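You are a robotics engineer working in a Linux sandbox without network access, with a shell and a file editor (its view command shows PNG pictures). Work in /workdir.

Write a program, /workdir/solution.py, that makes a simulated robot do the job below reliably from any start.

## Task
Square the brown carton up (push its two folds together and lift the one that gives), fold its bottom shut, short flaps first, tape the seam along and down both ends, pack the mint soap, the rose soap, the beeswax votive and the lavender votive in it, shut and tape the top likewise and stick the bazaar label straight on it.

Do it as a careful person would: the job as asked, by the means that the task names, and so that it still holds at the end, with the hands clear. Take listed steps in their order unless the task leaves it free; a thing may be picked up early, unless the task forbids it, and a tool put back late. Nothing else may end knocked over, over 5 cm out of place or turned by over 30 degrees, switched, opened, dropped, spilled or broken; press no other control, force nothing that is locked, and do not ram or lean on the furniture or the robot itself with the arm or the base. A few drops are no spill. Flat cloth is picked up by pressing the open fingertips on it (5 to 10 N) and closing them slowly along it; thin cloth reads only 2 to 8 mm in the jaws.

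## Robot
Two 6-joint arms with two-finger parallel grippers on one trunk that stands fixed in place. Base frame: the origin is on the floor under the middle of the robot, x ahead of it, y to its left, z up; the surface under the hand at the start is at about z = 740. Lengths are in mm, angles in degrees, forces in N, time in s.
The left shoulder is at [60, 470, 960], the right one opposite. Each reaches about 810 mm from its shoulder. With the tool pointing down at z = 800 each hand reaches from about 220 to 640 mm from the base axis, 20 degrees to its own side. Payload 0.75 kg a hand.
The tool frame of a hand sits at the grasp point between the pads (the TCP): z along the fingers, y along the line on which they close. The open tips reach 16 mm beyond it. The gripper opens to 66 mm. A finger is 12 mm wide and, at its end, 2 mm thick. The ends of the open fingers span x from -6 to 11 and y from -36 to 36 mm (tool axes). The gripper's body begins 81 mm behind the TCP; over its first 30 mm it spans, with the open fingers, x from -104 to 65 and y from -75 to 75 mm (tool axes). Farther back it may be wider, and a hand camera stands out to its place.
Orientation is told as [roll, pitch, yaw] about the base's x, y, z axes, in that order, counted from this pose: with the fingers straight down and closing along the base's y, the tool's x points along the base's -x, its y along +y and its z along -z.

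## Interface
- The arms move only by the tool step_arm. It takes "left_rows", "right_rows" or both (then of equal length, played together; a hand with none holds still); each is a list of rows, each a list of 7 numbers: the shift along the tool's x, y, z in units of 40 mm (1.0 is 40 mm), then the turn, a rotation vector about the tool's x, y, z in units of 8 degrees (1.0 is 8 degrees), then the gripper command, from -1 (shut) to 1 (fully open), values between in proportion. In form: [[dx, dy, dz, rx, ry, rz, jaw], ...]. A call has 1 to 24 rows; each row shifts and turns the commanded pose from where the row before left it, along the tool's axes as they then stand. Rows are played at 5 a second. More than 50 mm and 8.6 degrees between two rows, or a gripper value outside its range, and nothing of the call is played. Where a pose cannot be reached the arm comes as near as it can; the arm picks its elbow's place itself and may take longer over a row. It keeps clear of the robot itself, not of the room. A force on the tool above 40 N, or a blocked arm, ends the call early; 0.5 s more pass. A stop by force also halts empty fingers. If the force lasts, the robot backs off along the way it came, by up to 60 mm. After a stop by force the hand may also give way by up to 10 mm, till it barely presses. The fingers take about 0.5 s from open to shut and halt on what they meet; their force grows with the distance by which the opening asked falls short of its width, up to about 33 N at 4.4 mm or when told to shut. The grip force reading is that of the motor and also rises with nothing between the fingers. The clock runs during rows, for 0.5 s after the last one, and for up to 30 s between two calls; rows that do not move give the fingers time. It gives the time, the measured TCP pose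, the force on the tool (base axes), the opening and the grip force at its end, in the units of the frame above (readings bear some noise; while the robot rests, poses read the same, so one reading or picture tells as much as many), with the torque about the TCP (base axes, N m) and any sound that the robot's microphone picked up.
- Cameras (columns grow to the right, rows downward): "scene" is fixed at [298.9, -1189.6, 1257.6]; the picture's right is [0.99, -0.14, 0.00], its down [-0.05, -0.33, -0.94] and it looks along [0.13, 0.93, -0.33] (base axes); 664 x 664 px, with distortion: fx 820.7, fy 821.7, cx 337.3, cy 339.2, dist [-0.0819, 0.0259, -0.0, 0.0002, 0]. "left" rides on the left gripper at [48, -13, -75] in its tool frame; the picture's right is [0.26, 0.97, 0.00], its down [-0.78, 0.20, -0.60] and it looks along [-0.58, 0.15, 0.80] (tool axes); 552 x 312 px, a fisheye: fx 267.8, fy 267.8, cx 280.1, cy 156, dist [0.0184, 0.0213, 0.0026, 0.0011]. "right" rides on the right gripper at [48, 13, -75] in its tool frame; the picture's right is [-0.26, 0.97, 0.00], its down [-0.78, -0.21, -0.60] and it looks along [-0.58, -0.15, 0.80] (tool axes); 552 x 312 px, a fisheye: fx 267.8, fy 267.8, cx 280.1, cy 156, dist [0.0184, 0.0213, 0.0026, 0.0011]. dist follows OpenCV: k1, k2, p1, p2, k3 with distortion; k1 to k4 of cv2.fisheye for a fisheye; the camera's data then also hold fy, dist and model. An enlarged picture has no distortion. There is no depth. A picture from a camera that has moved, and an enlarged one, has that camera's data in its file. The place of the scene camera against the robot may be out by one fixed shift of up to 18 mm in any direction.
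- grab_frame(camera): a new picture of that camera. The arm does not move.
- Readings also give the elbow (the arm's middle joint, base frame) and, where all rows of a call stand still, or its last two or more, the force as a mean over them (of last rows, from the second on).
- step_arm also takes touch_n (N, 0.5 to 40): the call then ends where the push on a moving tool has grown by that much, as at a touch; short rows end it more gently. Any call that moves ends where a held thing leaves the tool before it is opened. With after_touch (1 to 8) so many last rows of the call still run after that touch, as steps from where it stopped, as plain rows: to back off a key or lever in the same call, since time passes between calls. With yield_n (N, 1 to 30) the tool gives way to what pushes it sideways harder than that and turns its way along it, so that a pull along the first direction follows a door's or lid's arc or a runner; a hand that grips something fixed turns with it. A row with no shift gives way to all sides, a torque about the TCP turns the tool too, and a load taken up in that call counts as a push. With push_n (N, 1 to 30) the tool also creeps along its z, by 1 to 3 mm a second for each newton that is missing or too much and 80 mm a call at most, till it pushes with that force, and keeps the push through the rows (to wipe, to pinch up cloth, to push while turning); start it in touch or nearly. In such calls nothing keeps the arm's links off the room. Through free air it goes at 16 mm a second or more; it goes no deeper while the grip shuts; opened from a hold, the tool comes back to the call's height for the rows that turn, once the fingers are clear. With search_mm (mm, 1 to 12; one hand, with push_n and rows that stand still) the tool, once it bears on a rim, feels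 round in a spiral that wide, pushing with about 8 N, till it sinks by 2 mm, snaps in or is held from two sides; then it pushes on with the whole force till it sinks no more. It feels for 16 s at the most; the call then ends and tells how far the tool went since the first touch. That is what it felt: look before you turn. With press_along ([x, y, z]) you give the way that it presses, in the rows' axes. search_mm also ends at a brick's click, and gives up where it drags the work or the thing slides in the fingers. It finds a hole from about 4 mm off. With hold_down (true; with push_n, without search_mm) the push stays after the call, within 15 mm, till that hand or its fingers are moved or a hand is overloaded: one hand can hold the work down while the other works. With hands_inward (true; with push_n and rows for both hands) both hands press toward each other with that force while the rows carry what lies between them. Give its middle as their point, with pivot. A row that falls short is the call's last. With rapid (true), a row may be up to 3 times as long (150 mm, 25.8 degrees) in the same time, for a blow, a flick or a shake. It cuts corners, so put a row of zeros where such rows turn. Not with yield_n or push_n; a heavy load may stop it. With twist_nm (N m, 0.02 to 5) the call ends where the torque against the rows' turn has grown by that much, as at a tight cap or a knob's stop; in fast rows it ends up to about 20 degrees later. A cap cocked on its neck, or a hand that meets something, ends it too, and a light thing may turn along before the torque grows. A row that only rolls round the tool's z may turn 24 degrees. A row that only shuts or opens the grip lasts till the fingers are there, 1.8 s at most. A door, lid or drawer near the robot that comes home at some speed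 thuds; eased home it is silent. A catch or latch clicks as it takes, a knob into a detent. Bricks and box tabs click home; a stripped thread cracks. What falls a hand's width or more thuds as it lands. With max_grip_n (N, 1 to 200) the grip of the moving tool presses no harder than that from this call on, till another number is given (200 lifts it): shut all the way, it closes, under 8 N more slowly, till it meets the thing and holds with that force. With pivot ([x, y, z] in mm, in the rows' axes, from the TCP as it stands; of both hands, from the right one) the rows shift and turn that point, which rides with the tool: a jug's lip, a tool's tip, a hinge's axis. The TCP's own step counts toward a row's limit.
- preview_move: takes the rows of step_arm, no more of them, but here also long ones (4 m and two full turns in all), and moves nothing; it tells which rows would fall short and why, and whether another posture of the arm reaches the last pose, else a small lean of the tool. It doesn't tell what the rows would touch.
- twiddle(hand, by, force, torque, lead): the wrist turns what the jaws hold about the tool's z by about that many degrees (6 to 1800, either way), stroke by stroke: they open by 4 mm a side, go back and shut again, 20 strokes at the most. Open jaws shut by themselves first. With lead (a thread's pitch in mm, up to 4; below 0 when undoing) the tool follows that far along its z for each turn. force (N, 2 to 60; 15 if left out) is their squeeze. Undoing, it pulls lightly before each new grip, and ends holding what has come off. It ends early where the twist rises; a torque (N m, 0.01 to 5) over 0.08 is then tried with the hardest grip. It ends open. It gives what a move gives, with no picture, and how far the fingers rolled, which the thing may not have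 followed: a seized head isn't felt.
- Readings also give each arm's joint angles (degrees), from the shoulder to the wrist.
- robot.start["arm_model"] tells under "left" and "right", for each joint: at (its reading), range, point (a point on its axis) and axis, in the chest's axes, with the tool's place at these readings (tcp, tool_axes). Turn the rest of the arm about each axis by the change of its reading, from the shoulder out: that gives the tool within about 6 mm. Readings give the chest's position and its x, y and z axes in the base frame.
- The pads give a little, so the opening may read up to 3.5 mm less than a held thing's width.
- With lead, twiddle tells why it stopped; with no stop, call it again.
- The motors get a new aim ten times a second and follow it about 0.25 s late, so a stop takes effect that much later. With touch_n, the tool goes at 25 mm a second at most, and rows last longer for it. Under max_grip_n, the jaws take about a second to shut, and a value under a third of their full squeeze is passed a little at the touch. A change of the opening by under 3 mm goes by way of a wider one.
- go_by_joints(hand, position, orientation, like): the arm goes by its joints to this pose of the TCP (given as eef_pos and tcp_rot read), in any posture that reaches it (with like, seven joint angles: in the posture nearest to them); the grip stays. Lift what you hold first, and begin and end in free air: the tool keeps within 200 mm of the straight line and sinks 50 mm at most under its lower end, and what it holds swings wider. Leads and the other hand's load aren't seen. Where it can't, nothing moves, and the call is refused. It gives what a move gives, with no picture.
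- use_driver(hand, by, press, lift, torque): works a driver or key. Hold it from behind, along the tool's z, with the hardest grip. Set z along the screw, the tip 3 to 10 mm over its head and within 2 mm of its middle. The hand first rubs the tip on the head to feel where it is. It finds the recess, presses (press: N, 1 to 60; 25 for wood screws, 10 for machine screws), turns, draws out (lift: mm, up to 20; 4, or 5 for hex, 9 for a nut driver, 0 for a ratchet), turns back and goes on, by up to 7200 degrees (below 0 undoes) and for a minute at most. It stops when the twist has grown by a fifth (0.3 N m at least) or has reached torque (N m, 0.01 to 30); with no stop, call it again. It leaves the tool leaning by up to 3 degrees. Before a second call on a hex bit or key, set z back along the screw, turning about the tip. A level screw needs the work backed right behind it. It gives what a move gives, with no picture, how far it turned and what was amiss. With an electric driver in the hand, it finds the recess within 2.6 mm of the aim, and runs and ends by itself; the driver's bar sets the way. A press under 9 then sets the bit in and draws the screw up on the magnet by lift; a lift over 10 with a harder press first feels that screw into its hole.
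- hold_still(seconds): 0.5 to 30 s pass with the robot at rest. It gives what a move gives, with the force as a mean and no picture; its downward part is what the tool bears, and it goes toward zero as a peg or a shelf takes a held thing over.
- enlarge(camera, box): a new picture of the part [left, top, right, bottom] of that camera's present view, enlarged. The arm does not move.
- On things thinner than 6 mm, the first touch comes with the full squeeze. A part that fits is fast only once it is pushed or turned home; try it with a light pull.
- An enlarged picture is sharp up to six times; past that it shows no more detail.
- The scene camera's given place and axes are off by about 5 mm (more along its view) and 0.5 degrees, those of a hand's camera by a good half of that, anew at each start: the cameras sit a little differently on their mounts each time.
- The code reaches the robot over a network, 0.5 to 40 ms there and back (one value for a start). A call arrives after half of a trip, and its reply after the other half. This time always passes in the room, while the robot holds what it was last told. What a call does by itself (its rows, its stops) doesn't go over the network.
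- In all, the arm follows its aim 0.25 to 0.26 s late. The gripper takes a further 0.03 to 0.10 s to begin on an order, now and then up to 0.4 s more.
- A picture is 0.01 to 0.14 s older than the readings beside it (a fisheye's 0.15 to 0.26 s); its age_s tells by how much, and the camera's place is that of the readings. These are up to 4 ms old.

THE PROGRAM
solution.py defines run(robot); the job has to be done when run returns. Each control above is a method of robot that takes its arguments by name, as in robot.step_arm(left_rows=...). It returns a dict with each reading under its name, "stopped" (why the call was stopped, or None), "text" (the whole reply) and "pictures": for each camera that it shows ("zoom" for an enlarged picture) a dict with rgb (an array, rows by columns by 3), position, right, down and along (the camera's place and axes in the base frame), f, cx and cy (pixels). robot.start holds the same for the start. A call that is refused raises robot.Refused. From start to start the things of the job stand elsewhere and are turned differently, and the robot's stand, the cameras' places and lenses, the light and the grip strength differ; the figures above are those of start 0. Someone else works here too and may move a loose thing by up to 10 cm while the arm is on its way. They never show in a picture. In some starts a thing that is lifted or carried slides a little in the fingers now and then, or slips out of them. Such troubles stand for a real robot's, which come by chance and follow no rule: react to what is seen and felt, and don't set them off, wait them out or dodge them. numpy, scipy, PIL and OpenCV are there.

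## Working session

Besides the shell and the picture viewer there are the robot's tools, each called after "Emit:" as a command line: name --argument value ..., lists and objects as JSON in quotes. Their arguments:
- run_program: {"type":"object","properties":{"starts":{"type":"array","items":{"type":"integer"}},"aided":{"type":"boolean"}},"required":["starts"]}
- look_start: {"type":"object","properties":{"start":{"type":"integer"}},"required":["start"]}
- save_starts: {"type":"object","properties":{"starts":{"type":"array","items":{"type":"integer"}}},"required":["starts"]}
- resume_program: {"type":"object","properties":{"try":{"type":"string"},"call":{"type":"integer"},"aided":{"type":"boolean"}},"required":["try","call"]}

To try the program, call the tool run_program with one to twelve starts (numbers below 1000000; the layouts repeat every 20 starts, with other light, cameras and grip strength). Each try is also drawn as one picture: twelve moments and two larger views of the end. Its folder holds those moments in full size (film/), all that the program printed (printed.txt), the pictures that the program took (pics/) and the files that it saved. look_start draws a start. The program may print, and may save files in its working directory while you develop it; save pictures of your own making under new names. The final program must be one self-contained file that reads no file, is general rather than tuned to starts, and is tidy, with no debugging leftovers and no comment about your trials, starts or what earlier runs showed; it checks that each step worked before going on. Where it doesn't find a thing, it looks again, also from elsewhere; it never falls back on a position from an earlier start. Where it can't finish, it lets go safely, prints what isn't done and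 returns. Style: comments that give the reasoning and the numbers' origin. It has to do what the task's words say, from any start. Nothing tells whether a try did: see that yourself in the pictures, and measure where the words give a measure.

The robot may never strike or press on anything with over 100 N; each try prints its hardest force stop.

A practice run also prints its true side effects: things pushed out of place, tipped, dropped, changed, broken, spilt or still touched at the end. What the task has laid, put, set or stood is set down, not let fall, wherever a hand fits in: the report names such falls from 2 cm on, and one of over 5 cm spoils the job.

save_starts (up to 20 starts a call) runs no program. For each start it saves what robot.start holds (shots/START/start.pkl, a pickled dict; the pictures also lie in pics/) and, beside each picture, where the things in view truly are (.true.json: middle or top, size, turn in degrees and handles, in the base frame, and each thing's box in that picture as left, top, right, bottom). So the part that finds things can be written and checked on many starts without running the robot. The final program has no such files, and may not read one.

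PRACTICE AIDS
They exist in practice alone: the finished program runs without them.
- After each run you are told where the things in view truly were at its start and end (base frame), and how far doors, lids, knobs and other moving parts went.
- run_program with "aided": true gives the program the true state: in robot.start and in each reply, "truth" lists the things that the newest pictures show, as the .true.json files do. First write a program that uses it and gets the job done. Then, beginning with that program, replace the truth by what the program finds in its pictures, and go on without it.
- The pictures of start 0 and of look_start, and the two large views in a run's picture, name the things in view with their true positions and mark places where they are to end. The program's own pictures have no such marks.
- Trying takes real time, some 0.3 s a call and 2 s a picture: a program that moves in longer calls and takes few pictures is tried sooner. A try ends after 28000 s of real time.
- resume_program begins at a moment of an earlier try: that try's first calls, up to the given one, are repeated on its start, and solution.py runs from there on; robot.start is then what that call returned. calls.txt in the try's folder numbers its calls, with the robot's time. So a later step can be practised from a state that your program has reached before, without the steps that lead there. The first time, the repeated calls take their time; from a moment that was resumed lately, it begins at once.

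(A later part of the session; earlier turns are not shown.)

View /workdir/runs/095_start120/film.png

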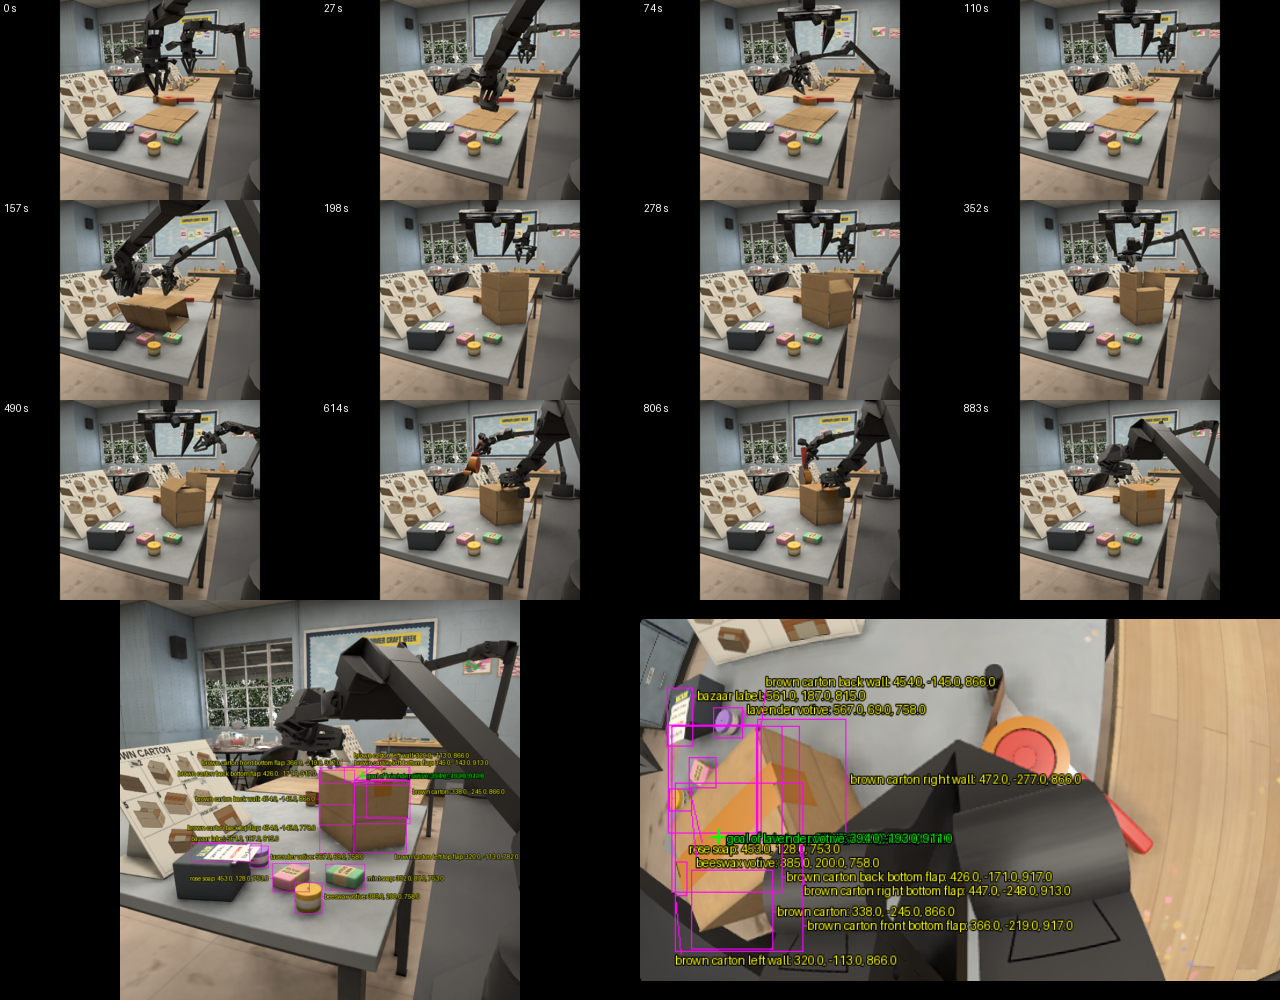

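```bash
cd /workdir && sed -n 405,481p runs/095_start120/calls.txt | awk '{printf "%s %s %s | ", $1,$2,$4} END{print ""}'; for f in 478 498 505 517; do cat runs/095_start120/pics/${f}_right.json | head -c 420; echo; done; cat fin/06find.py
```

```text
405 755.3 step_arm | 406 760.1 step_arm | 407 765.0 step_arm | 408 765.0 grab_frame | 409 768.4 step_arm | 410 768.4 grab_frame | 411 773.8 step_arm | 412 779.1 step_arm | 413 780.9 step_arm | 414 781.6 step_arm | 415 781.6 grab_frame | 416 783.1 step_arm | 417 784.0 step_arm | 418 784.7 step_arm | 419 785.5 step_arm | 420 786.6 step_arm | 421 788.5 step_arm | 422 790.2 step_arm | 423 790.9 step_arm | 424 790.9 grab_frame | 425 796.5 step_arm | 426 798.8 step_arm | 427 799.5 step_arm | 428 800.2 step_arm | 429 801.0 step_arm | 430 801.2 grab_frame | 431 802.8 step_arm | 432 803.5 step_arm | 433 805.0 step_arm | 434 805.9 step_arm | 435 806.8 step_arm | 436 807.7 step_arm | 437 808.6 step_arm | 438 810.7 step_arm | 439 811.4 step_arm | 440 812.1 step_arm | 441 812.8 step_arm | 442 813.5 step_arm | 443 814.2 step_arm | 444 815.0 step_arm | 445 815.7 step_arm | 446 816.4 step_arm | 447 817.1 step_arm | 448 819.8 step_arm | 449 819.8 grab_frame | 450 824.0 step_arm | 451 825.1 step_arm | 452 830.9 step_arm | 453 832.4 step_arm | 454 837.7 step_arm | 455 838.4 step_arm | 456 838.4 grab_frame | 457 841.4 step_arm | 458 842.1 step_arm | 459 842.8 step_arm | 460 843.5 step_arm | 461 844.2 step_arm | 462 844.9 step_arm | 463 845.6 step_arm | 464 846.3 step_arm | 465 847.0 step_arm | 466 849.1 step_arm | 467 849.1 grab_frame | 468 850.4 step_arm | 469 851.3 step_arm | 470 852.2 step_arm | 471 853.1 step_arm | 472 854.0 step_arm | 473 856.9 step_arm | 474 861.9 step_arm | 475 864.0 step_arm | 476 866.3 step_arm | 477 873.7 step_arm |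 478 877.4 step_arm | 479 878.4 step_arm | 480 880.9 step_arm | 481 883.4 step_arm | 
{"position": [493.8, -405.0, 1142.0], "right": [-0.431, 0.8096, 0.3985], "down": [0.5044, -0.15, 0.8504], "along": [0.7481, 0.5675, -0.3438], "f": 267.8, "cx": 280.1, "cy": 156.0, "fy": 267.8, "dist": [0.0184, 0.0213, 0.0026, 0.0011], "model": "fisheye", "age_s": 0.164}
{"position": [431.6, -346.7, 1140.6], "right": [-0.466, 0.8487, 0.2502], "down": [0.4005, -0.0497, 0.9149], "along": [0.789, 0.5265, -0.3167], "f": 267.8, "cx": 280.1, "cy": 156.0, "fy": 267.8, "dist": [0.0184, 0.0213, 0.0026, 0.0011], "model": "fisheye", "age_s": 0.179}
{"position": [151.2, -70.5, 1051.7], "right": [-0.2927, 0.583, -0.758], "down": [-0.3775, 0.6578, 0.6518], "along": [0.8785, 0.4769, 0.0276], "f": 267.8, "cx": 280.1, "cy": 156.0, "fy": 267.8, "dist": [0.0184, 0.0213, 0.0026, 0.0011], "model": "fisheye", "age_s": 0.16}
{"position": [108.0, -24.9, 979.8], "right": [-0.1279, 0.4488, -0.8844], "down": [-0.5206, 0.7286, 0.4451], "along": [0.8441, 0.5174, 0.1405], "f": 267.8, "cx": 280.1, "cy": 156.0, "fy": 267.8, "dist": [0.0184, 0.0213, 0.0026, 0.0011], "model": "fisheye", "age_s": 0.172}


# ---------------------------------------------------------------- finding things

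# Looks at the table as (x, y, azimuth, lean, roll). Each arm's set turns every joint widely, to show its error.
SURVEY = {"left": [(470, 60, -100, 75, 180), (440, -100, -60, 30, 90), (470, 60, -80, 45, -90),
                   (450, -300, -80, 45, -90), (470, 60, 0, 60, 180), (470, 60, 60, 30, 90)],
          "right": [(450, -300, 60, 75, 180), (450, -300, 120, 15, 0), (470, 60, 140, 45, 90),
                    (440, -100, 80, 45, 90), (450, -300, 0, 45, 180), (450, -300, -100, 30, -90)]}
PARK = {"left": Row(vec(320, 240, 1090), aim(-70, 22)), "right": Row(vec(310, -450, 1050), aim(40, 8))}
# Where to look for a thing that is not where it was.
SWEEP = [("left", 420, 100), ("right", 450, -200), ("right", 520, -500), ("left", 580, 100), ("right", 600, -150)]


def camera_axis(hand):
    return vec(-0.58, 0.15 * SIDE[hand], 0.8)


def looking(hand, target, R, distance):
    """The pose in which a hand's camera has the target in the middle of its picture."""
    return Row(target - R @ (vec(48, -13 * SIDE[hand], -75) + camera_axis(hand) * distance), R, OPEN)


def sound(found):
    """Whether a fit may be trusted: a right one has 55 to 100 % of its outline on edges, a wrong one under 35."""
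    return found.share > 0.45 and found.count >= 12


class Finder(Body):
    """Knows where the loose things and the carton are, and keeps the room up to date with them."""

    def __init__(self, robot):
        super().__init__(robot)
        self.places, self.carton, self.edges = {}, None, None
        # The leaflet stands beyond the things, 700 or more ahead, and leans back by over 20 degrees.
        self.room["leaflet"] = moved([block((200, 0, 200), 0, (400, 600, 500))], vec(695, 0, TABLE_Z), turn(Y, 20))

    @property
    def spot(self):
        """Where both hands reach all round the carton, and far enough on the table to press on it."""
        return vec(max(400, self.edges[0] + 85), -195, 0)

    def parked(self, hand):
        return norm(self.arms[hand].p - PARK[hand].p) < 1

    def park(self, *hands):
        for hand in hands:
            if not self.parked(hand) and not self.arms[hand].busy:
                self.go(hand, PARK[hand])
                if self.arms[hand].jaw < OPEN:      # shut fingers fill half of the camera's picture
                    self.move(hand, Row(jaw=OPEN))

    def note(self, name, place):
        self.places[name] = place
        self.room[name] = at_place(KINDS[name].solid, place)

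    def forget(self, name):
        del self.places[name], self.room[name]

    def note_carton(self, carton):
        self.carton = carton
        for k, (wall, flap, far_flap) in enumerate(carton.sides()):
            self.room[f"carton wall {k}"], self.room[f"carton flap {k}"] = [wall, far_flap], [flap]

    def survey(self):
        """Looks over the table from many postures, which finds the things and the arms' errors together."""
        self.room["unknown"] = [block((600, 0, 780), 0, (800, 1400, 80))]
        views = [self.look(hand) for hand in SIDE]
        self.park(*SIDE)
        for hand, looks in SURVEY.items():
            views.append(self.look(hand))
            for x, y, *way in looks:
                self.go(hand, looking(hand, vec(x, y, TABLE_Z), aim(*way), 350))
                views.append(self.look(hand))
            self.park(hand)
        errors = {hand: arm.errors for hand, arm in self.arms.items()}
        # The big and the brightly coloured things show even in the blurred maps of the raw readings.
        for names, reaches in ((["flat carton", *GOODS], (36, 24, 16, 10)), (KINDS, (10, 6, 4, 3))):
            places, errors, share = calibrate(views, {name: seek(views, name)[1] for name in names}, errors, reaches)
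            views = [view.corrected(errors[view.hand]) for view in views]
        if share < 0.6:
            raise Trouble("the pictures of the table do not agree with each other")
        for hand, arm in self.arms.items():
            arm.correct(errors[hand])
            arm.restart(*arm.sent)
        self.edges = table_edges(views)
        for name, place in places.items():
            self.note(name, place)
        for name in places:
            self.find(name, views)
        del self.room["unknown"]

    def look_at(self, hand, target, distance=330.0, toward=None, slant=0.0):
        """A new view of a point, about slant from straight down and, if given, toward an azimuth."""
        options = []
        for az, lean, roll in product(range(-180, 180, 20), (0, 20, 40, 60), (0, 90, -90, 180)):
            R = aim(az, lean, roll)
            sight = R @ camera_axis(hand)
            wanted = aim(azimuth(sight) if toward is None else toward, slant)[:, 2]
            options.append(([looking(hand, target, R, distance)], -norm(sight - wanted) * 40))
        plan = self.choose(hand, options, OPEN, enough=30, other=self.other(hand))
        if plan is None:
            raise Trouble(f"the {hand} hand cannot look at {np.round(target)}")
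        self.go(hand, plan.way[0], plan.qs[0])
        return self.look(hand)

    def refit(self, name, views):
        """Seeks a thing in these views: where it was, then near there, then anywhere."""
        walls = self.carton.boxes() if self.carton else []
        was = self.places[name]

        def model(place):
            return seen_parts(views, {**self.places, name: place}, [name], walls)

        def fitted(guess):
            return fit(model, guess, (20, 20, 15), (16, 10, 6, 4, 3))

        for near in (False, was, None):
            found = fitted(was if near is False else seek(views, name, near)[1])
            for shift in (49, -49) * is_soap(name):      # its two ends are that far apart, and one may pass for the other
                other = found.x + heading(found.x[2] + 90) * shift
                if colour_shown(model(other)) > colour_shown(model(found.x)) + 1:
                    found = fitted(other)
            if sound(found) and max(found.doubt[:2]) < 3:
                self.note(name, found.x)
                return True
        return False

    def sweep(self, name):
        """One view after another in which a thing may show, beginning with where it was."""
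        was = self.places[name]
        for hand, x, y in [("left" if was[1] > 0 else "right", *was[:2])] + SWEEP:
            hand = "right" if self.left.busy else hand
            self.park(*set(SIDE) - {hand})
            yield self.look_at(hand, vec(x, y, TABLE_Z))

    def find(self, name, views=()):
        """Finds a thing anew, in those views if it shows there, else by looking about. Tells how far it has moved."""
        was = self.places[name]
        if not (views and self.refit(name, views) or any(self.refit(name, [view]) for view in self.sweep(name))):
            raise Trouble(f"the {name} is not to be seen")
        change = self.places[name] - was
        return norm(change[:2]) + abs(wrap(change[2], KINDS[name].period or 1))

    def fit_kind(self, name, kind, views, near):
        """The fit of a thing near a point, if it lies as that kind does."""
        others = [box for other in self.places if other != name for box in self.room[other]]
        others += self.carton.boxes() if self.carton else []

        def model(place):
            return [(view, colour, at_place(boxes, place), at_place(screens, place) + others)
                    for view in views for colour, boxes, screens in kind.parts]

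        return fit(model, search(views, kind.parts, range(0, 360, 10), near)[1:], (20, 20, 15), (16, 10, 6, 4, 3))

    def see_fallen(self, name):
        """(kind, place) of a thing that may have landed on its edge, which only views from several sides tell."""
        kinds = [KINDS[name], *(tipped(KINDS[name], side) for side in KINDS[name].sides)]
        for view in self.sweep(name):
            score, *near, _ = max(search([view], kind.parts, range(0, 360, 20)) for kind in kinds)
            if score > 0.2:
                views = [view] + [self.look_at(view.hand, level(near, TABLE_Z), 300, az, 30) for az in (0, -90 * SIDE[view.hand])]
                fits = [(kind, self.fit_kind(name, kind, views, near)) for kind in kinds]
                kind, found = max(fits, key=lambda pair: pair[1].share)
                if sound(found):
                    return kind, found.x
        raise Trouble(f"the {name} is not to be seen")

    def fit_carton(self, views, make, guesses, spread):
        """The best fit of make(*numbers) to the views from the guesses, and from places round the first if need be."""
        screens = [box for name in self.places for box in self.room[name]]

        def model(x):
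            c = make(*x)
            tape = [block(c.top + Z * 3, c.yaw, (LONG, 30, 1))] * c.shut      # it may hide the seam
            return [(view, colour, c.boxes(), screens + tape) for view in views for colour in ("card", "shade")]

        def fitted(guess):
            # The outer outline pulls the place in from afar; the inner edges are too many for that.
            rough = fit(lambda x: model(x)[::2], guess, np.r_[spread[:3], vec(*spread[3:]) / 2], (36, 24, 16)).x
            return fit(model, np.r_[rough[:3], guess[3:]], spread, (16, 12, 8, 6, 4, 3), rough)

        found = [fitted(guess) for guess in guesses]
        for distance, az in product((45, 90), range(0, 360, 60)):
            if max(each.share for each in found) < 0.68:
                found.append(fitted(np.r_[guesses[0][:2] + heading(az)[:2] * distance, guesses[0][2:]]))
        best = max(found, key=lambda each: each.share).x
        found += [fitted(np.r_[best[:3], guess[3:]]) for guess, each in zip(guesses, found) if norm(each.x[:3] - best[:3]) > 4]
        # A flap seen edge on fits the outlines at a wrong fold too; the faces' brightness tells the two apart.
        centre = make(*best).top
        return max(found, key=lambda each: each.share - 3.5 * sum(mottle(view, make(*each.x).boxes(), centre) for view in views))

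    def see_tube(self, make, guesses, spread, looks):
        """Takes one look after another till the carton fits; tells whether it does.

        A look is (hand, toward, slant), or just (hand,) for one from where that hand is.
        """
        views = [self.look("left")] if self.parked("left") else []
        for (hand, *way), least in zip(looks, (0.68, 0.63, 0.56)):      # a share that stays low is a matter of the light
            views.append(self.look_at(hand, self.carton.p + Z * 40, 340, *way) if way else self.look(hand))
            found = self.fit_carton(views[-2:], make, guesses, spread)
            if found.share > least and found.count > 60 and max(found.doubt[:2]) < 2:
                self.note_carton(make(*found.x))
                return True
        return False

    def see_carton(self, *changes, looks=(("right", 40, 25), ("right", 80, 45), ("right", 0, 35))):
        """Finds the standing carton anew. Each change, as {side: fold}, is one way that its flaps may stand now."""
        c = self.carton
        guesses = [np.r_[c.p[:2], c.yaw % 360, c.skew, [change.get(k, c.folds[k]) for k in range(8)]]
                   for change in changes or [{}]]
        sway = 0.1 if c.folds[5] > 45 else 5      # it sways on its long far flaps while they are open
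        if not self.see_tube(Carton.standing, guesses, (20, 20, 8, 5, 15, 15, 15, 15, 0.1, sway, 0.1, sway), looks):
            raise Trouble("the carton is not seen standing")
        return self.carton
```

View /workdir/runs/095_start120/film/11_883s.png

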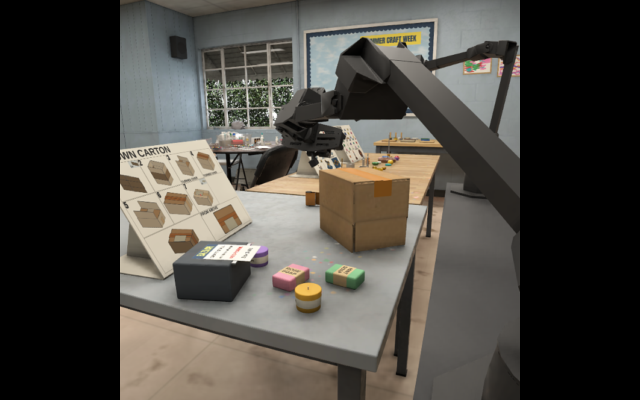

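```bash
cd /workdir && cat fin/03see.py fin/05things.py; ls runs/095_start128/pics/*.png | wc -l; cat mk.sh; cat all.py; ls *.py
```

```text
# ---------------------------------------------------------------- pictures

# Hue, saturation and the play in hue of each colour, once the table's grey is made neutral.
# Overexposure turns the wax's hue from 45 to as much as 66.
COLOURS = {"card": (34, 0.43, 15), "green": (130, 0.26, 35), "pink": (338, 0.24, 24), "yellow": (54, 0.58, 18),
           "violet": (270, 0.30, 28), "red": (2, 0.62, 14), "tape": (30, 0.72, 9), "blue": (215, 0.35, 25)}


def ramp(x, low, high):
    return np.clip((x - low) / (high - low), 0, 1)


class View:
    """A hand camera's fisheye picture: turns points of the base frame into pixels, and pixels into colours."""

    def __init__(self, picture, hand, read_p, read_R, read_q):
        self.hand, self.read = hand, (read_p, read_R, read_q)
        u, _, vt = np.linalg.svd(np.column_stack([picture["right"], picture["down"], picture["along"]]))
        self.p, self.R = vec(*picture["position"]), u @ vt
        self.mount = read_R.T @ (self.p - read_p), read_R.T @ self.R
        self.f, self.c = vec(picture["f"], picture["fy"]), vec(picture["cx"], picture["cy"])
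        self.k = picture["dist"]
        self.rgb = np.ascontiguousarray(picture["rgb"])
        # The nearly grey parts, mostly the table, tell the colour cast and the exposure.
        some = self.rgb[::4, ::4].reshape(-1, 3).astype(np.float32)
        some = some[(some.max(1) > 90) & (some.max(1) < 245) & (some.min(1) > 0.85 * some.max(1))]
        grey = np.median(some, 0) if len(some) > 200 else np.float32([170, 170, 170])
        self.hsv = cv2.split(cv2.cvtColor(self.rgb / grey, cv2.COLOR_RGB2HSV))
        self.blind = np.zeros(self.rgb.shape[:2], bool)
        self.maps = {}

    def corrected(self, errors):
        """The same picture, from where the camera truly was if its arm has those errors."""
        view = copy.copy(self)
        p, R = errors.true_pose(self.hand, *self.read)
        view.p, view.R = p + R @ (self.mount[0] + errors.camera), R @ from_rotvec(errors.tilt) @ self.mount[1]
        return view

    def pixels(self, points):
        c = (points - self.p) @ self.R
        r = np.maximum(norm(c[..., :2]), 1e-9)
        a = np.minimum(np.arctan2(r, c[..., 2]), 1.5)
        a = a * np.polyval([*self.k[::-1], 1], a * a)
        return c[..., :2] * (a / r)[..., None] * self.f + self.c

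    def hide(self, centres, radii):
        """Marks the robot's own black parts, which lie within those balls, as telling nothing."""
        cover = np.zeros(self.blind.shape, np.uint8)
        for pixel, distance, radius in zip(self.pixels(centres), norm(centres - self.p), radii + 9):
            if distance > radius:
                cv2.circle(cover, pixel.astype(int), int(self.f[0] * math.asin(radius / distance)), 1, -1)
        _, s, v = self.hsv
        black = cover & ((v < 0.22) | (v < 0.62) & (s < 0.27))
        self.blind |= cv2.dilate(black, np.ones((3, 3))) > 0

    def colour(self, name):
        """How well each pixel matches a colour, from 0 to 1; NaN where the robot is in the way."""
        if name not in self.maps:
            h, s, v = self.hsv
            if name == "black":
                match = ramp(v, 0.85, 0.5) * ramp(s, 0.45, 0.3)
            elif name == "white":
                match = ramp(v, 0.6, 1.35) * ramp(s, 0.3, 0.15)
            elif name == "shade":      # no match, but the brightness, in which a step of 8 % makes an edge
                match = 2.5 * np.log(v + 0.05)
            elif name == "table":
                match = ramp(np.abs(v - 1), 0.45, 0.3) * ramp(s, 0.15, 0.09)
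            else:
                hue, saturation, play = COLOURS[name]
                match = ramp(s / saturation, 0.25, 0.85) * np.exp(-(wrap(h - hue) / play) ** 4) * ramp(v, 0.12, 0.25)
                if name in ("green", "pink"):
                    match = self.with_glare(match * ramp(s, 0.6, 0.5))
            self.maps[name] = np.where(self.blind, np.nan, match).astype(np.float32)
        return self.maps[name]

    def with_glare(self, match):
        """Glare bleaches a soap's top, which still belongs to the coloured sides that it adjoins."""
        glare = ((self.rgb.max(2) > 250) | (self.hsv[2] > 1.35)) & (self.hsv[1] < 0.22)
        count, labels, stats, _ = cv2.connectedComponentsWithStats(np.uint8(glare))
        border = np.bincount(labels[cv2.dilate(np.uint8(match > 0.5), np.ones((3, 3))) > 0], minlength=count)
        adjoins = (border > np.sqrt(stats[:, cv2.CC_STAT_AREA])) & (np.arange(count) > 0)
        return np.maximum(match, adjoins[labels])

    def sample(self, name, points):
        """That colour's match at a grid of points."""
        return sample(self.colour(name), self.pixels(points))


def sample(image, pixels):
    pixels = pixels.astype(np.float32)
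    return cv2.remap(image, pixels[..., 0], pixels[..., 1], cv2.INTER_LINEAR, borderValue=math.nan)


# ---------------------------------------------------------------- fitting outlines to pictures

SQUARE = np.array([(1, 1), (-1, 1), (-1, -1), (1, -1)], float)
CIRCLE = np.array([(cosd(a), sind(a)) for a in np.arange(0, 360, 22.5)]) * 1.01
Fit = namedtuple("Fit", "x share count doubt")


def faces(box):
    """A box's cross-section, and the normals and distances of its faces: the sides, then top and bottom."""
    corners = (CIRCLE if box.round else SQUARE) * box.half[:2]
    normals = np.cross(np.roll(corners, -1, 0) @ [X, Y] - corners @ [X, Y], Z)
    normals /= norm(normals)[:, None]
    return corners, np.vstack([normals, Z, -Z]), np.r_[(normals[:, :2] * corners).sum(1), box.half[2], box.half[2]]


def first_hit(boxes, eye, points):
    """Where the lines from the eye through the points first meet a box: 1 is at the point, inf is nowhere."""
    found = np.full(points.shape[:-1], np.inf)
    for box in boxes:
        _, normals, distances = faces(box)
        rate = (points - eye) @ box.R @ normals.T
        t = (distances - normals @ box.R.T @ (eye - box.p)) / np.where(np.abs(rate) < 1e-9, 1e-9, rate)
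        enter, leave = np.where(rate < 0, t, 0).max(-1), np.where(rate > 0, t, np.inf).min(-1)
        found = np.where(enter < leave, np.minimum(found, enter), found)
    return found


def placed(boxes, index, local):
    places, axes = np.array([box.p for box in boxes]), np.array([box.R for box in boxes])
    return places[index] + np.einsum("nij,nj->ni", axes[index], local)


def outline(view, boxes, screens=(), inner=False, pitch=6.0):
    """Points about pitch pixels apart on the outline of the boxes, where no screen hides it.

    With inner, they lie instead on the edges at which one box stands in front of another.
    Gives each point's box, its place in that box's frame, and the outward direction in the picture.
    """
    index, local, along = [np.zeros(0, int)], [np.zeros((0, 3))], [np.zeros((0, 3))]
    for i, box in enumerate(boxes):
        corners, normals, distances = faces(box)
        facing = normals @ box.R.T @ (view.p - box.p) > distances
        sides, step = facing[:-2], pitch * norm(view.p - box.p) / view.f[0]
        top, bottom = (corners @ [X, Y] + Z * z for z in (box.half[2], -box.half[2]))
        # An edge is on the outline where just one of its two faces is turned to the camera.
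        seen = np.r_[sides != facing[-2], sides != facing[-1], sides != np.roll(sides, 1)]
        starts = np.vstack([top, bottom, bottom])[seen]
        runs = np.vstack([np.roll(top, -1, 0), np.roll(bottom, -1, 0), top])[seen] - starts
        counts = (norm(runs) / step + 0.75).astype(int)
        edge = np.repeat(np.arange(len(runs)), counts)
        t = (np.arange(len(edge)) - (np.cumsum(counts) - counts)[edge] + 0.5) / counts[edge]
        index.append(np.full(len(edge), i))
        local.append(starts[edge] + runs[edge] * t[:, None])
        along.append(runs[edge] @ box.R.T)
    index, local, along = map(np.concatenate, (index, local, along))
    points = placed(boxes, index, local)
    sight = points - view.p
    out = np.cross(along, sight)      # one pixel outward
    out *= (np.sign((out * (points - placed(boxes, index, 0 * local))).sum(1))
            * norm(sight) / view.f[0] / np.maximum(norm(out), 1e-9))[:, None]
    beside = first_hit(boxes, view.p, points + out * vec(0.4, 3)[:, None, None])
    keep = (np.isfinite(beside) & (beside > 1 + 10 / norm(sight)) if inner else np.isinf(beside)).all(0)
    keep &= (first_hit(screens, view.p, points + out * vec(-3, 3)[:, None, None]) > 0.99).all(0)
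    keep &= sight @ view.R[:, 2] > 0.3 * norm(sight)
    pixels = view.pixels(points)
    normal = (view.pixels(points + along / 100) - pixels)[:, ::-1] * (1, -1)
    normal *= (np.sign(((view.pixels(points + out) - pixels) * normal).sum(1)) / np.maximum(norm(normal), 1e-9))[:, None]
    return index[keep], local[keep], normal[keep]


def edges(image, pixels, normals, reach, either_way):
    """How far out along each normal the image drops most steeply, and by how much (NaN where it is hidden)."""
    steps, n = np.arange(-reach - 3, reach + 4), 2 * reach + 1
    values = sample(image, pixels[:, None] + normals[:, None] * steps[:, None])
    drop = sum(w * (values[:, 3 - k:3 - k + n] - values[:, 3 + k:3 + k + n]) for k, w in ((1, 0.4), (2, 0.4), (3, 0.2)))
    hidden, drop = np.isnan(drop[:, reach]), np.nan_to_num(np.tanh(np.abs(drop)) if either_way else drop)
    best = np.argmax(drop * (1 - 0.5 * (steps[3:-3] / (reach + 1)) ** 2), 1).clip(1, n - 2)
    a, b, c = (drop[np.arange(len(drop)), best + k] for k in (-1, 0, 1))
    return best - reach + np.clip((c - a) / np.maximum(2 * (2 * b - a - c), 1e-6), -1, 1), np.where(hidden, np.nan, b)


def fit(model, guess, spread, reaches=(24, 24, 12, 12, 6, 6, 3, 3), start=None):
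    """Moves the parameters till the model's outlines lie on the edges of their colours.

    model(parameters) lists (view, colour, boxes, screens); spread is how far each parameter may well lie from
    the guess. Each pass seeks edges within its reach in pixels. Also gives the share of the visible outline
    that ends on an edge, the number of such points, and each parameter's standard error.
    """
    guess, spread = vec(*guess), vec(*spread)
    x = vec(*(guess if start is None else start))
    for reach in reaches:
        marks, visible = {}, 0
        for i, (view, colour, boxes, screens) in enumerate(model(x)):
            index, local, normal = outline(view, boxes, screens, colour == "shade")
            if len(index):
                pixels = view.pixels(placed(boxes, index, local))
                offset, drop = edges(view.colour(colour), pixels, normal, reach, colour == "shade")
                good = drop > 0.2
                visible += np.isfinite(drop).sum()
                if good.any():
                    marks[i] = [a[good] for a in (index, local, normal, (pixels * normal).sum(1) + offset, drop)]
        if not marks:
            return Fit(x, 0.0, 0, spread)

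        def misses(parameters):
            parts = model(parameters)
            return np.concatenate([(parts[i][0].pixels(placed(parts[i][2], index, local)) * normal).sum(1) - goal
                                   for i, (index, local, normal, goal, _) in marks.items()])

        miss, strength = misses(x), ramp(np.concatenate([mark[4] for mark in marks.values()]), 0, 0.6)
        slope = np.column_stack([(misses(x + nudge) - miss) * 50 for nudge in np.diag(spread / 50)])
        step = np.zeros(len(x))
        for scale in reach * vec(1, 0.6, 0.4, 0.3, 0.3):
            # Far misses count little; and as neighbours err together, each counts as good to half the reach.
            weight = strength / (1 + ((miss + slope @ step) / scale) ** 2) ** 2 / (reach / 2) ** 2
            firmness = slope.T @ (slope * weight[:, None]) + np.eye(len(x))
            step = -np.linalg.solve(firmness, slope.T @ (weight * miss) + (x - guess) / spread)
        x = x + step * spread
    count = int((np.abs(miss + slope @ step) < 1.5).sum())
    return Fit(x, min(1.0, count / max(visible, 1)), count, np.sqrt(np.diag(np.linalg.inv(firmness))) * spread)


def colour_shown(parts):
    """Of four points on top of each box, those that show its colour count a half, and those that do not, minus a half."""
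    total = 0.0
    for view, colour, boxes, screens in parts:
        tops = np.array([box.p + ((SQUARE @ [X, Y] / 2 + Z) * box.half) @ box.R.T for box in boxes])
        total += np.nansum((view.sample(colour, tops) - 0.5) * (first_hit(screens, view.p, tops) > 0.99))
    return total


def mottle(view, boxes, centre):
    """How far the picture is from showing card of one brightness on each box, and none beside them."""
    span, sight = np.arange(-170, 171, 3.0), (centre - view.p) / norm(centre - view.p)
    across = np.cross(sight, Z) / norm(sight[:2])
    points = centre + np.stack(np.meshgrid(span, span), -1) @ [across, np.cross(sight, across)]
    shade, card = view.sample("shade", points), view.sample("card", points)
    hits = [np.full(shade.shape, 1e9)] + [first_hit([box], view.p, points) for box in boxes]
    shown = np.where(np.isnan(shade), -1, np.argmin(hits, 0))
    faces_cost = sum((np.minimum(np.abs(shade[on] - np.median(shade[on])), 1) + (1 - card[on]) / 2).sum()
                     for on in (shown == i for i in range(1, len(hits))) if on.any())
    return (card[shown == 0].sum() + faces_cost) / shade.size


CELL = 5.0      # the maps of the table, over all that the arms can reach, have cells this wide
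CELLS = np.stack(np.meshgrid(np.arange(150, 850, CELL), np.arange(-800, 500, CELL), indexing="ij"), -1) @ [X, Y]


def chart(views, colour, z):
    """A map of where the views show a colour at height z, and of where they show anything."""
    total, seen = np.zeros((2, *CELLS.shape[:2]), np.float32)
    for view in views:
        match = view.sample(colour, CELLS + Z * z)
        # Near, steep views count most.
        weight = np.isfinite(match) * ((view.p[2] - z) / norm(CELLS + Z * z - view.p) ** 2 * 300) ** 3
        total += weight * np.nan_to_num(match)
        seen += weight
    return total / (seen + 1e-3), seen / (seen + 1e-3)


def search(views, parts, yaws, near=None, within=150.0):
    """(score, x, y, yaw) where coloured parts, given about the origin, best match the table's maps.

    A part scores by how much more of its colour lies on it than in a 20 mm band round it.
    """
    span = CELL * np.arange(-50, 51)
    grid = np.stack(np.meshgrid(span, span, indexing="ij"), -1) @ [X, Y]
    heights = [np.mean([box.p[2] + np.abs(box.R[2]) @ box.half for box in boxes]) for _, boxes, _ in parts]
    maps = [chart(views, colour, z) for (colour, _, _), z in zip(parts, heights)]
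    allowed = (CELLS[..., 0] > 250) & (near is None or norm(CELLS - level(near, 0)) < within)      # clear of the robot's stand
    best = (-math.inf, 0.0, 0.0, 0.0)
    for yaw in yaws:
        score = 0.0
        for (_, boxes, screens), z, (match, seen) in zip(parts, heights, maps):
            gaps = np.min([box_gaps(box, grid + Z * box.p[2]) for box in moved(boxes, NIL, turn(Z, yaw))], 0)
            bare = np.all([box_gaps(box, grid + Z * z) > 1 for box in moved(screens, NIL, turn(Z, yaw))], 0)
            for sign, stencil in ((1, (gaps < 1) * (bare + 0.01)), (-1, (gaps > 5) & (gaps < 25))):
                sums = [cv2.filter2D(a, -1, np.float32(stencil / stencil.sum()), borderType=cv2.BORDER_CONSTANT)
                        for a in (match, seen)]
                score = score + (sign * sums[0] - 0.3 * (1 - sums[1])) / len(parts)
        cell = np.unravel_index(np.argmax(np.where(allowed, score, -9)), score.shape)
        best = max(best, (float(score[cell]), *CELLS[cell][:2], float(yaw)))
    return best


# ---------------------------------------------------------------- the things, as measured in pictures

LONG, WIDE, FLAP, BOARD = 220.0, 150.0, 75.0, 3.4      # the carton's inside, its flaps' length, its board
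HINGES = 47.3, 50.7      # from the middle of a wall to the creases of a short and of a long flap
FLOOR = 2 * BOARD      # the upright carton's floor over the table


class Carton:
    """The carton as a tube with x along its long walls and z toward the end that is being worked.

    Sides 0 and 2 face +x and -x and have the short flaps. skew is the angle between the walls;
    folds are the angles of that end's flaps, inward from straight, and then those of the far end's.
    """

    def __init__(self, p, R, skew=90.0, folds=(0,) * 8):
        self.p, self.R, self.skew, self.folds = p, R, skew, vec(*folds)

    @classmethod
    def lying(cls, x, y, yaw, skew):
        """On a long wall, whose left crease is at x, y, with the bottom flaps toward the robot."""
        u = heading(yaw)
        middle = vec(x, y, TABLE_Z + BOARD) + u * LONG / 2 + (u * cosd(skew) + Z * sind(skew)) * WIDE / 2
        return cls(middle, np.column_stack([u, Z, np.cross(u, Z)]), skew)

    @classmethod
    def standing(cls, x, y, yaw, skew, *folds):
        """On the edges of its far flaps while those are open, else on its shut bottom."""
        rise = BOARD / 2 if folds[5] > 45 else FLAP * cosd(folds[5])
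        return cls(vec(x, y, TABLE_Z + rise + HINGES[1]), turn(Z, yaw), skew, folds)

    @property
    def yaw(self):
        return azimuth(self.R[:, 0])

    @property
    def stands(self):
        return self.R[2, 2] > 0.9

    @property
    def shut(self):
        """Left alone, the long flaps spring back to about 45; under tape they may seem to stand as high as 70."""
        return bool(min(self.folds[[1, 3]]) > 64)

    def out(self, k):
        return self.R @ heading(90 * k + (0 if k % 2 else self.skew - 90))

    def wall(self, k):
        to_wall = heading(self.skew) * WIDE if k % 2 else X * LONG
        return self.p + self.R @ to_wall / 2 * (1 if k < 2 else -1) + self.out(k) * BOARD / 2

    def hinge(self, k):
        return self.wall(k) + self.R[:, 2] * HINGES[k % 2]

    def by_hinge(self, k, inward, up, along=0.0):
        """A point by a standing carton's crease; along is counterclockwise, seen from above."""
        return self.hinge(k) - self.out(k) * inward + Z * up + np.cross(Z, self.out(k)) * along

    def on_flap(self, k, fold, r, along=0.0):
        return self.by_hinge(k, r * sind(fold), r * cosd(fold), along)

    @property
    def top(self):
        """The middle of the seam, once the flaps are shut."""
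        return self.p + Z * (HINGES[1] + BOARD / 2)

    def sides(self):
        """Each side's wall, its flap at the worked end and its far flap."""
        sides = []
        for k in range(4):
            R = np.column_stack([self.out(k), np.cross(self.R[:, 2], self.out(k)), self.R[:, 2]])
            width = LONG if k % 2 else WIDE
            sides.append([Box(self.wall(k), R, vec(BOARD / 2, width / 2 + 1, HINGES[k % 2]))])
            for end, fold in ((1, self.folds[k]), (-1, self.folds[k + 4])):
                axes = R @ turn(Y, -end * fold)
                middle = self.wall(k) + (R[:, 2] * HINGES[k % 2] + axes[:, 2] * FLAP / 2) * end
                sides[-1].append(Box(middle, axes, vec(BOARD, width - 3, FLAP) / 2))
        return sides

    def boxes(self):
        return [box for side in self.sides() for box in side]


# A loose thing: its coloured parts, the boxes that it fills, the turn after which it looks the same,
# the azimuths of the sides on which it can stand if it falls, and patches of colour that help to spot it.
Kind = namedtuple("Kind", "parts solid period sides marks", defaults=((), ()))


def soap(colour):
    """70 long, 46 wide and 26 high, with a paper band round its middle."""
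    ends = [block((0, y, 753), 0, (44, 20, 25)) for y in (-24.5, 24.5)]
    return Kind([(colour, ends, [block((0, 0, 753), 0, (47, 28, 27))])], [block((0, 0, 753), 0, (46, 70, 26))], 180, (0, 90))


def votive(colour):
    """48 across and 36 high, with a paper band round its middle."""
    top, band = block((0, 0, 771), 0, (48, 48, 10), True), block((0, 0, 758), 0, (48, 48, 15), True)
    return Kind([(colour, [top], [band])], [block((0, 0, 758), 0, (48, 48, 36), True)], 0, (0,))


def tape_gun():
    """On its side; x runs along the handle to the roller."""
    handle, roll = block((-90.7, -17.3, 769), 0, (125.5, 22, 34)), block((36, 9, 768), 0, (107, 107, 50), True)
    nose, hub = block((105, -35, 769), 0, (97, 55, 58)), block((36, 9, 793), 0, (72, 72, 1), True)
    return Kind([("red", [handle], [roll, block((-15, -17, 760), 0, (30, 40, 50))]), ("tape", [roll], [handle, nose])],
                [block((36, 9, 769), 0, (110, 110, 58), True), handle, nose], 360, (110, -97), [("red", [hub], [])])


def feeder():
    """x runs along the label, which stands out over the feeder's near edge."""
    label, case = block((0, 0, 815), 0, (114, 76, 0.6)), block((26, 0, 777), 0, (118, 120, 74))
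    text, header = block((-12, 0, 815), 0, (90, 76, 0.6)), block((45, 0, 815), 0, (24, 76, 0.6))
    return Kind([("white", [text], []), ("black", [case], [label])], [label, case], 360, (), [("blue", [header], [])])


FLAT = Carton.lying(-185, 0, 0, 2.0).boxes()      # the folded board keeps its walls 2 degrees apart
GOODS = {"beeswax votive": votive("yellow"), "lavender votive": votive("violet"),
         "mint soap": soap("green"), "rose soap": soap("pink")}
KINDS = {"flat carton": Kind([("card", FLAT, [])], FLAT, 180), "tape gun": tape_gun(), "label": feeder(), **GOODS}


def is_soap(name):
    return "soap" in name


def half_height(box):
    return box.half[0] if box.round and abs(box.R[2, 2]) < 0.5 else np.abs(box.R[2]) @ box.half


def tipped(kind, side):
    """A kind as it stands on that side, with its top facing along x."""
    R = turn(Y, 90) @ turn(Z, -side)
    solid = moved(kind.solid, NIL, R)
    p = vec(-solid[0].p[0], 0, TABLE_Z - min(box.p[2] - half_height(box) for box in solid))
    parts = [(colour, moved(boxes, p, R), moved(screens, p, R)) for colour, boxes, screens in kind.parts]
    if not kind.period:      # a votive's foot then shows too, and looks like its top
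        parts = [(colour, boxes + moved(boxes, NIL, turn(Z, 180)), screens) for colour, boxes, screens in parts]
    return Kind(parts, moved(solid, p, np.eye(3)), 360)


def at_place(boxes, place):
    """Boxes given about the origin, moved to a place: x, y, yaw and, unless it is on the table, a rise."""
    return moved(boxes, level(place, sum(place[3:])), turn(Z, place[2]))


def seen_parts(views, places, names, walls=()):
    """The named things' coloured parts in each view, with whatever may hide them, as fit takes them."""
    solids = {name: at_place(KINDS[name].solid, place) for name, place in places.items() if name != "flat carton"}
    parts = [(colour, at_place(boxes, places[name]), at_place(screens, places[name]) + list(walls)
              + [box for other in solids if other != name for box in solids[other]])
             for name in names for colour, boxes, screens in KINDS[name].parts]
    return [(view, *part) for view in views for part in parts]


def seek(views, name, near=None):
    """(score, place) of a thing by the maps of the table; yaws are told as they lie ahead of the robot."""
    kind = KINDS[name]
    first = -180 if name == "flat carton" else -90      # the carton's x points to the robot's right
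    score, *place = search(views, [*kind.parts, *kind.marks], range(first, first + max(kind.period, 1), 10), near)
    return score, vec(*place)


# How far an arm's joints, shoulder, camera and camera tilt may well be off.
ERROR_SPREAD = [1.5, 0.7, 0.7, 3, 2, 3] + [4] * 3 + [2.5] * 3 + [0.4] * 3


def calibrate(views, places, errors, reaches):
    """Both arms' errors and the things' places, such that all views agree."""
    def unpack(x):
        return (dict(zip(places, x[30:].reshape(-1, 3))),
                dict(zip(SIDE, map(Errors.of, x[:30].reshape(2, -1)))))

    def model(x):
        places, errors = unpack(x)
        return seen_parts([view.corrected(errors[view.hand]) for view in views], places, places)

    found = fit(model, np.r_[np.zeros(30), *places.values()], ERROR_SPREAD * 2 + [25, 25, 12] * len(places), reaches,
                np.r_[*errors["left"], *errors["right"], *places.values()])
    return *unpack(found.x), found.share


def table_edges(views):
    """The x of the table's near edge and the y of its left one: where its grey sets in most steeply."""
    match, seen = chart(views, "table", TABLE_Z)
    xs, ys = CELLS[:, 0, 0], CELLS[0, :, 1]
    rise = cv2.blur(np.diff(match, axis=0) * seen[1:] * seen[:-1], (1, 3))[:, np.abs(ys + 220) < 350].mean(1)
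    fall = cv2.blur(-np.diff(match, axis=1) * seen[:, 1:] * seen[:, :-1], (3, 1))[np.abs(xs - 500) < 150].mean(0)
    return xs[np.argmax(rise * (xs[1:] < 400))] + CELL / 2, ys[np.argmax(fall * (ys[1:] > 50))] + CELL / 2
84
#!/bin/bash
# mk.sh exp.py [checkpoint file]
(cat fin/*.py dev.py; echo "STATE = '$([ -n "$2" ] && cat $2)'"; cat $1) > solution.py; python3 -m py_compile solution.py && echo ok $2
@guarded
def run(b):
    steps=b.steps(); first=getattr(b,'done',0)
    for i,(what,step) in list(enumerate(steps))[first:]:
        def logged():
            try: step()
            except Trouble as e: log(f'[{b.n}] trouble in',what,':',e); raise
        b.stage=what
        if b.t>2700: raise KeyboardInterrupt('time')
        try: b.attempt(logged)
        except (Trouble,KeyboardInterrupt) as e:
            if not (7<=i<=10 or i==12): raise
            log(f'[{b.n}] SKIP',what,e); b.snap('skip',b.carton.p+Z*20,250); b.let_go()
        b.done=i+1; b.__dict__.pop('gun_fit',None)
        if i in (3,6,11,12): b.tell(what)
        if 7<=i<=10:
            t=b.truth.get(what[9:],{}); c=b.carton; log(f'[{b.n}] t={b.t:.0f}',what,(vec(*t.get('centre',NIL))-c.p)@c.R,'yaw',round(wrap(t.get('yaw',0)-c.yaw)),'tilt',t.get('tilt'))
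        if i in (4,10,12,14): b.snap(what[-6:].replace(' ',''),b.carton.p+Z*20,200)
        b.save(str(i))
    log(f'[{b.n}] t={b.t:.0f} DONE')
traced('is_taped',lambda s,a,r:r)
traced('press_wall',lambda s,a,r:r[3])
traced('steer',lambda s,a,r:round(s.aside))
traced('fit_gun',lambda s,a,r:(r.x.round(),round(r.share,2)))
traced('see_packed',lambda s,a,r:r)
traced('see_label',lambda s,a,r:(r,s.carton.yaw,s.carton.top,{k:v for k,v in s.truth.get('bazaar label',{}).items() if k in('centre','yaw','tilt')}))
for _n in ('bend','crease_short','carry','push_open','lay_strip','peel_label','take','pull_apart'):
    def _w(name):
        f=getattr(Dev,name)
        def g(s,*a,**k):
            s.count=getattr(s,'count',{}); key=(s.stage,name,a[:2] if name=='bend' else a[:1] if name=='take' else 0); s.count[key]=s.count.get(key,0)+1
            if s.count[key]>dict(carry=5,lay_strip=3,crease_short=5,take=5).get(name,3): raise KeyboardInterrupt(name)
            log(f'  [{s.n}]',name,*[x for x in a if isinstance(x,(str,int,bool))]); return f(s,*a,**k)
        setattr(Dev,name,g)
    _w(_n)
_roll=Dev.roll
def _r(s,*m,**k):
    h=len(s.heard); w=_roll(s,*m,**k); s.tr=getattr(s,'tr',[])+[(s.n,m[-1],w.round(),s.right.opening,s.heard[h:].strip())]; pickle.dump(s.tr,open('tape.pkl','wb')); return w
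Dev.roll=_r
_tc=tape_contrast
def tape_contrast(v,c):
    d=_tc(v,c); log('    contrast',v.hand,*[f'{np.nanmin(x)*100:.0f}/{np.isnan(x).sum()}' if np.isfinite(x).any() else '-' for x in (d[:15],d[15:86],d[86:])]); return d
all.py
an.py
both.py
dev.py
dry.py
ed.py
exp.py
fl.py
flib.py
fp.py
gunx.py
lay.py
lb.py
lib.py
mont.py
pk.py
replay.py
solution.py
sq.py
tp.py
ut.py
x0.py
x1.py
x2.py
x3.py
```

```bash
cd /workdir && python3 - <<'E'
import cv2,glob,numpy as np
fs=sorted(glob.glob('runs/095_start128/pics/*_[lr]*.png'))[2:22]
ims=[cv2.putText(cv2.imread(f),f[-14:-4],(5,20),0,0.6,(0,0,255),2) for f in fs]
ims=ims[:4]+ims[4:8]+ims[16:20]
g=np.vstack([np.hstack(ims[i:i+3]) for i in range(0,12,3)])
cv2.imwrite('pics/a.png',g)
E
```

```text
(no output)
```

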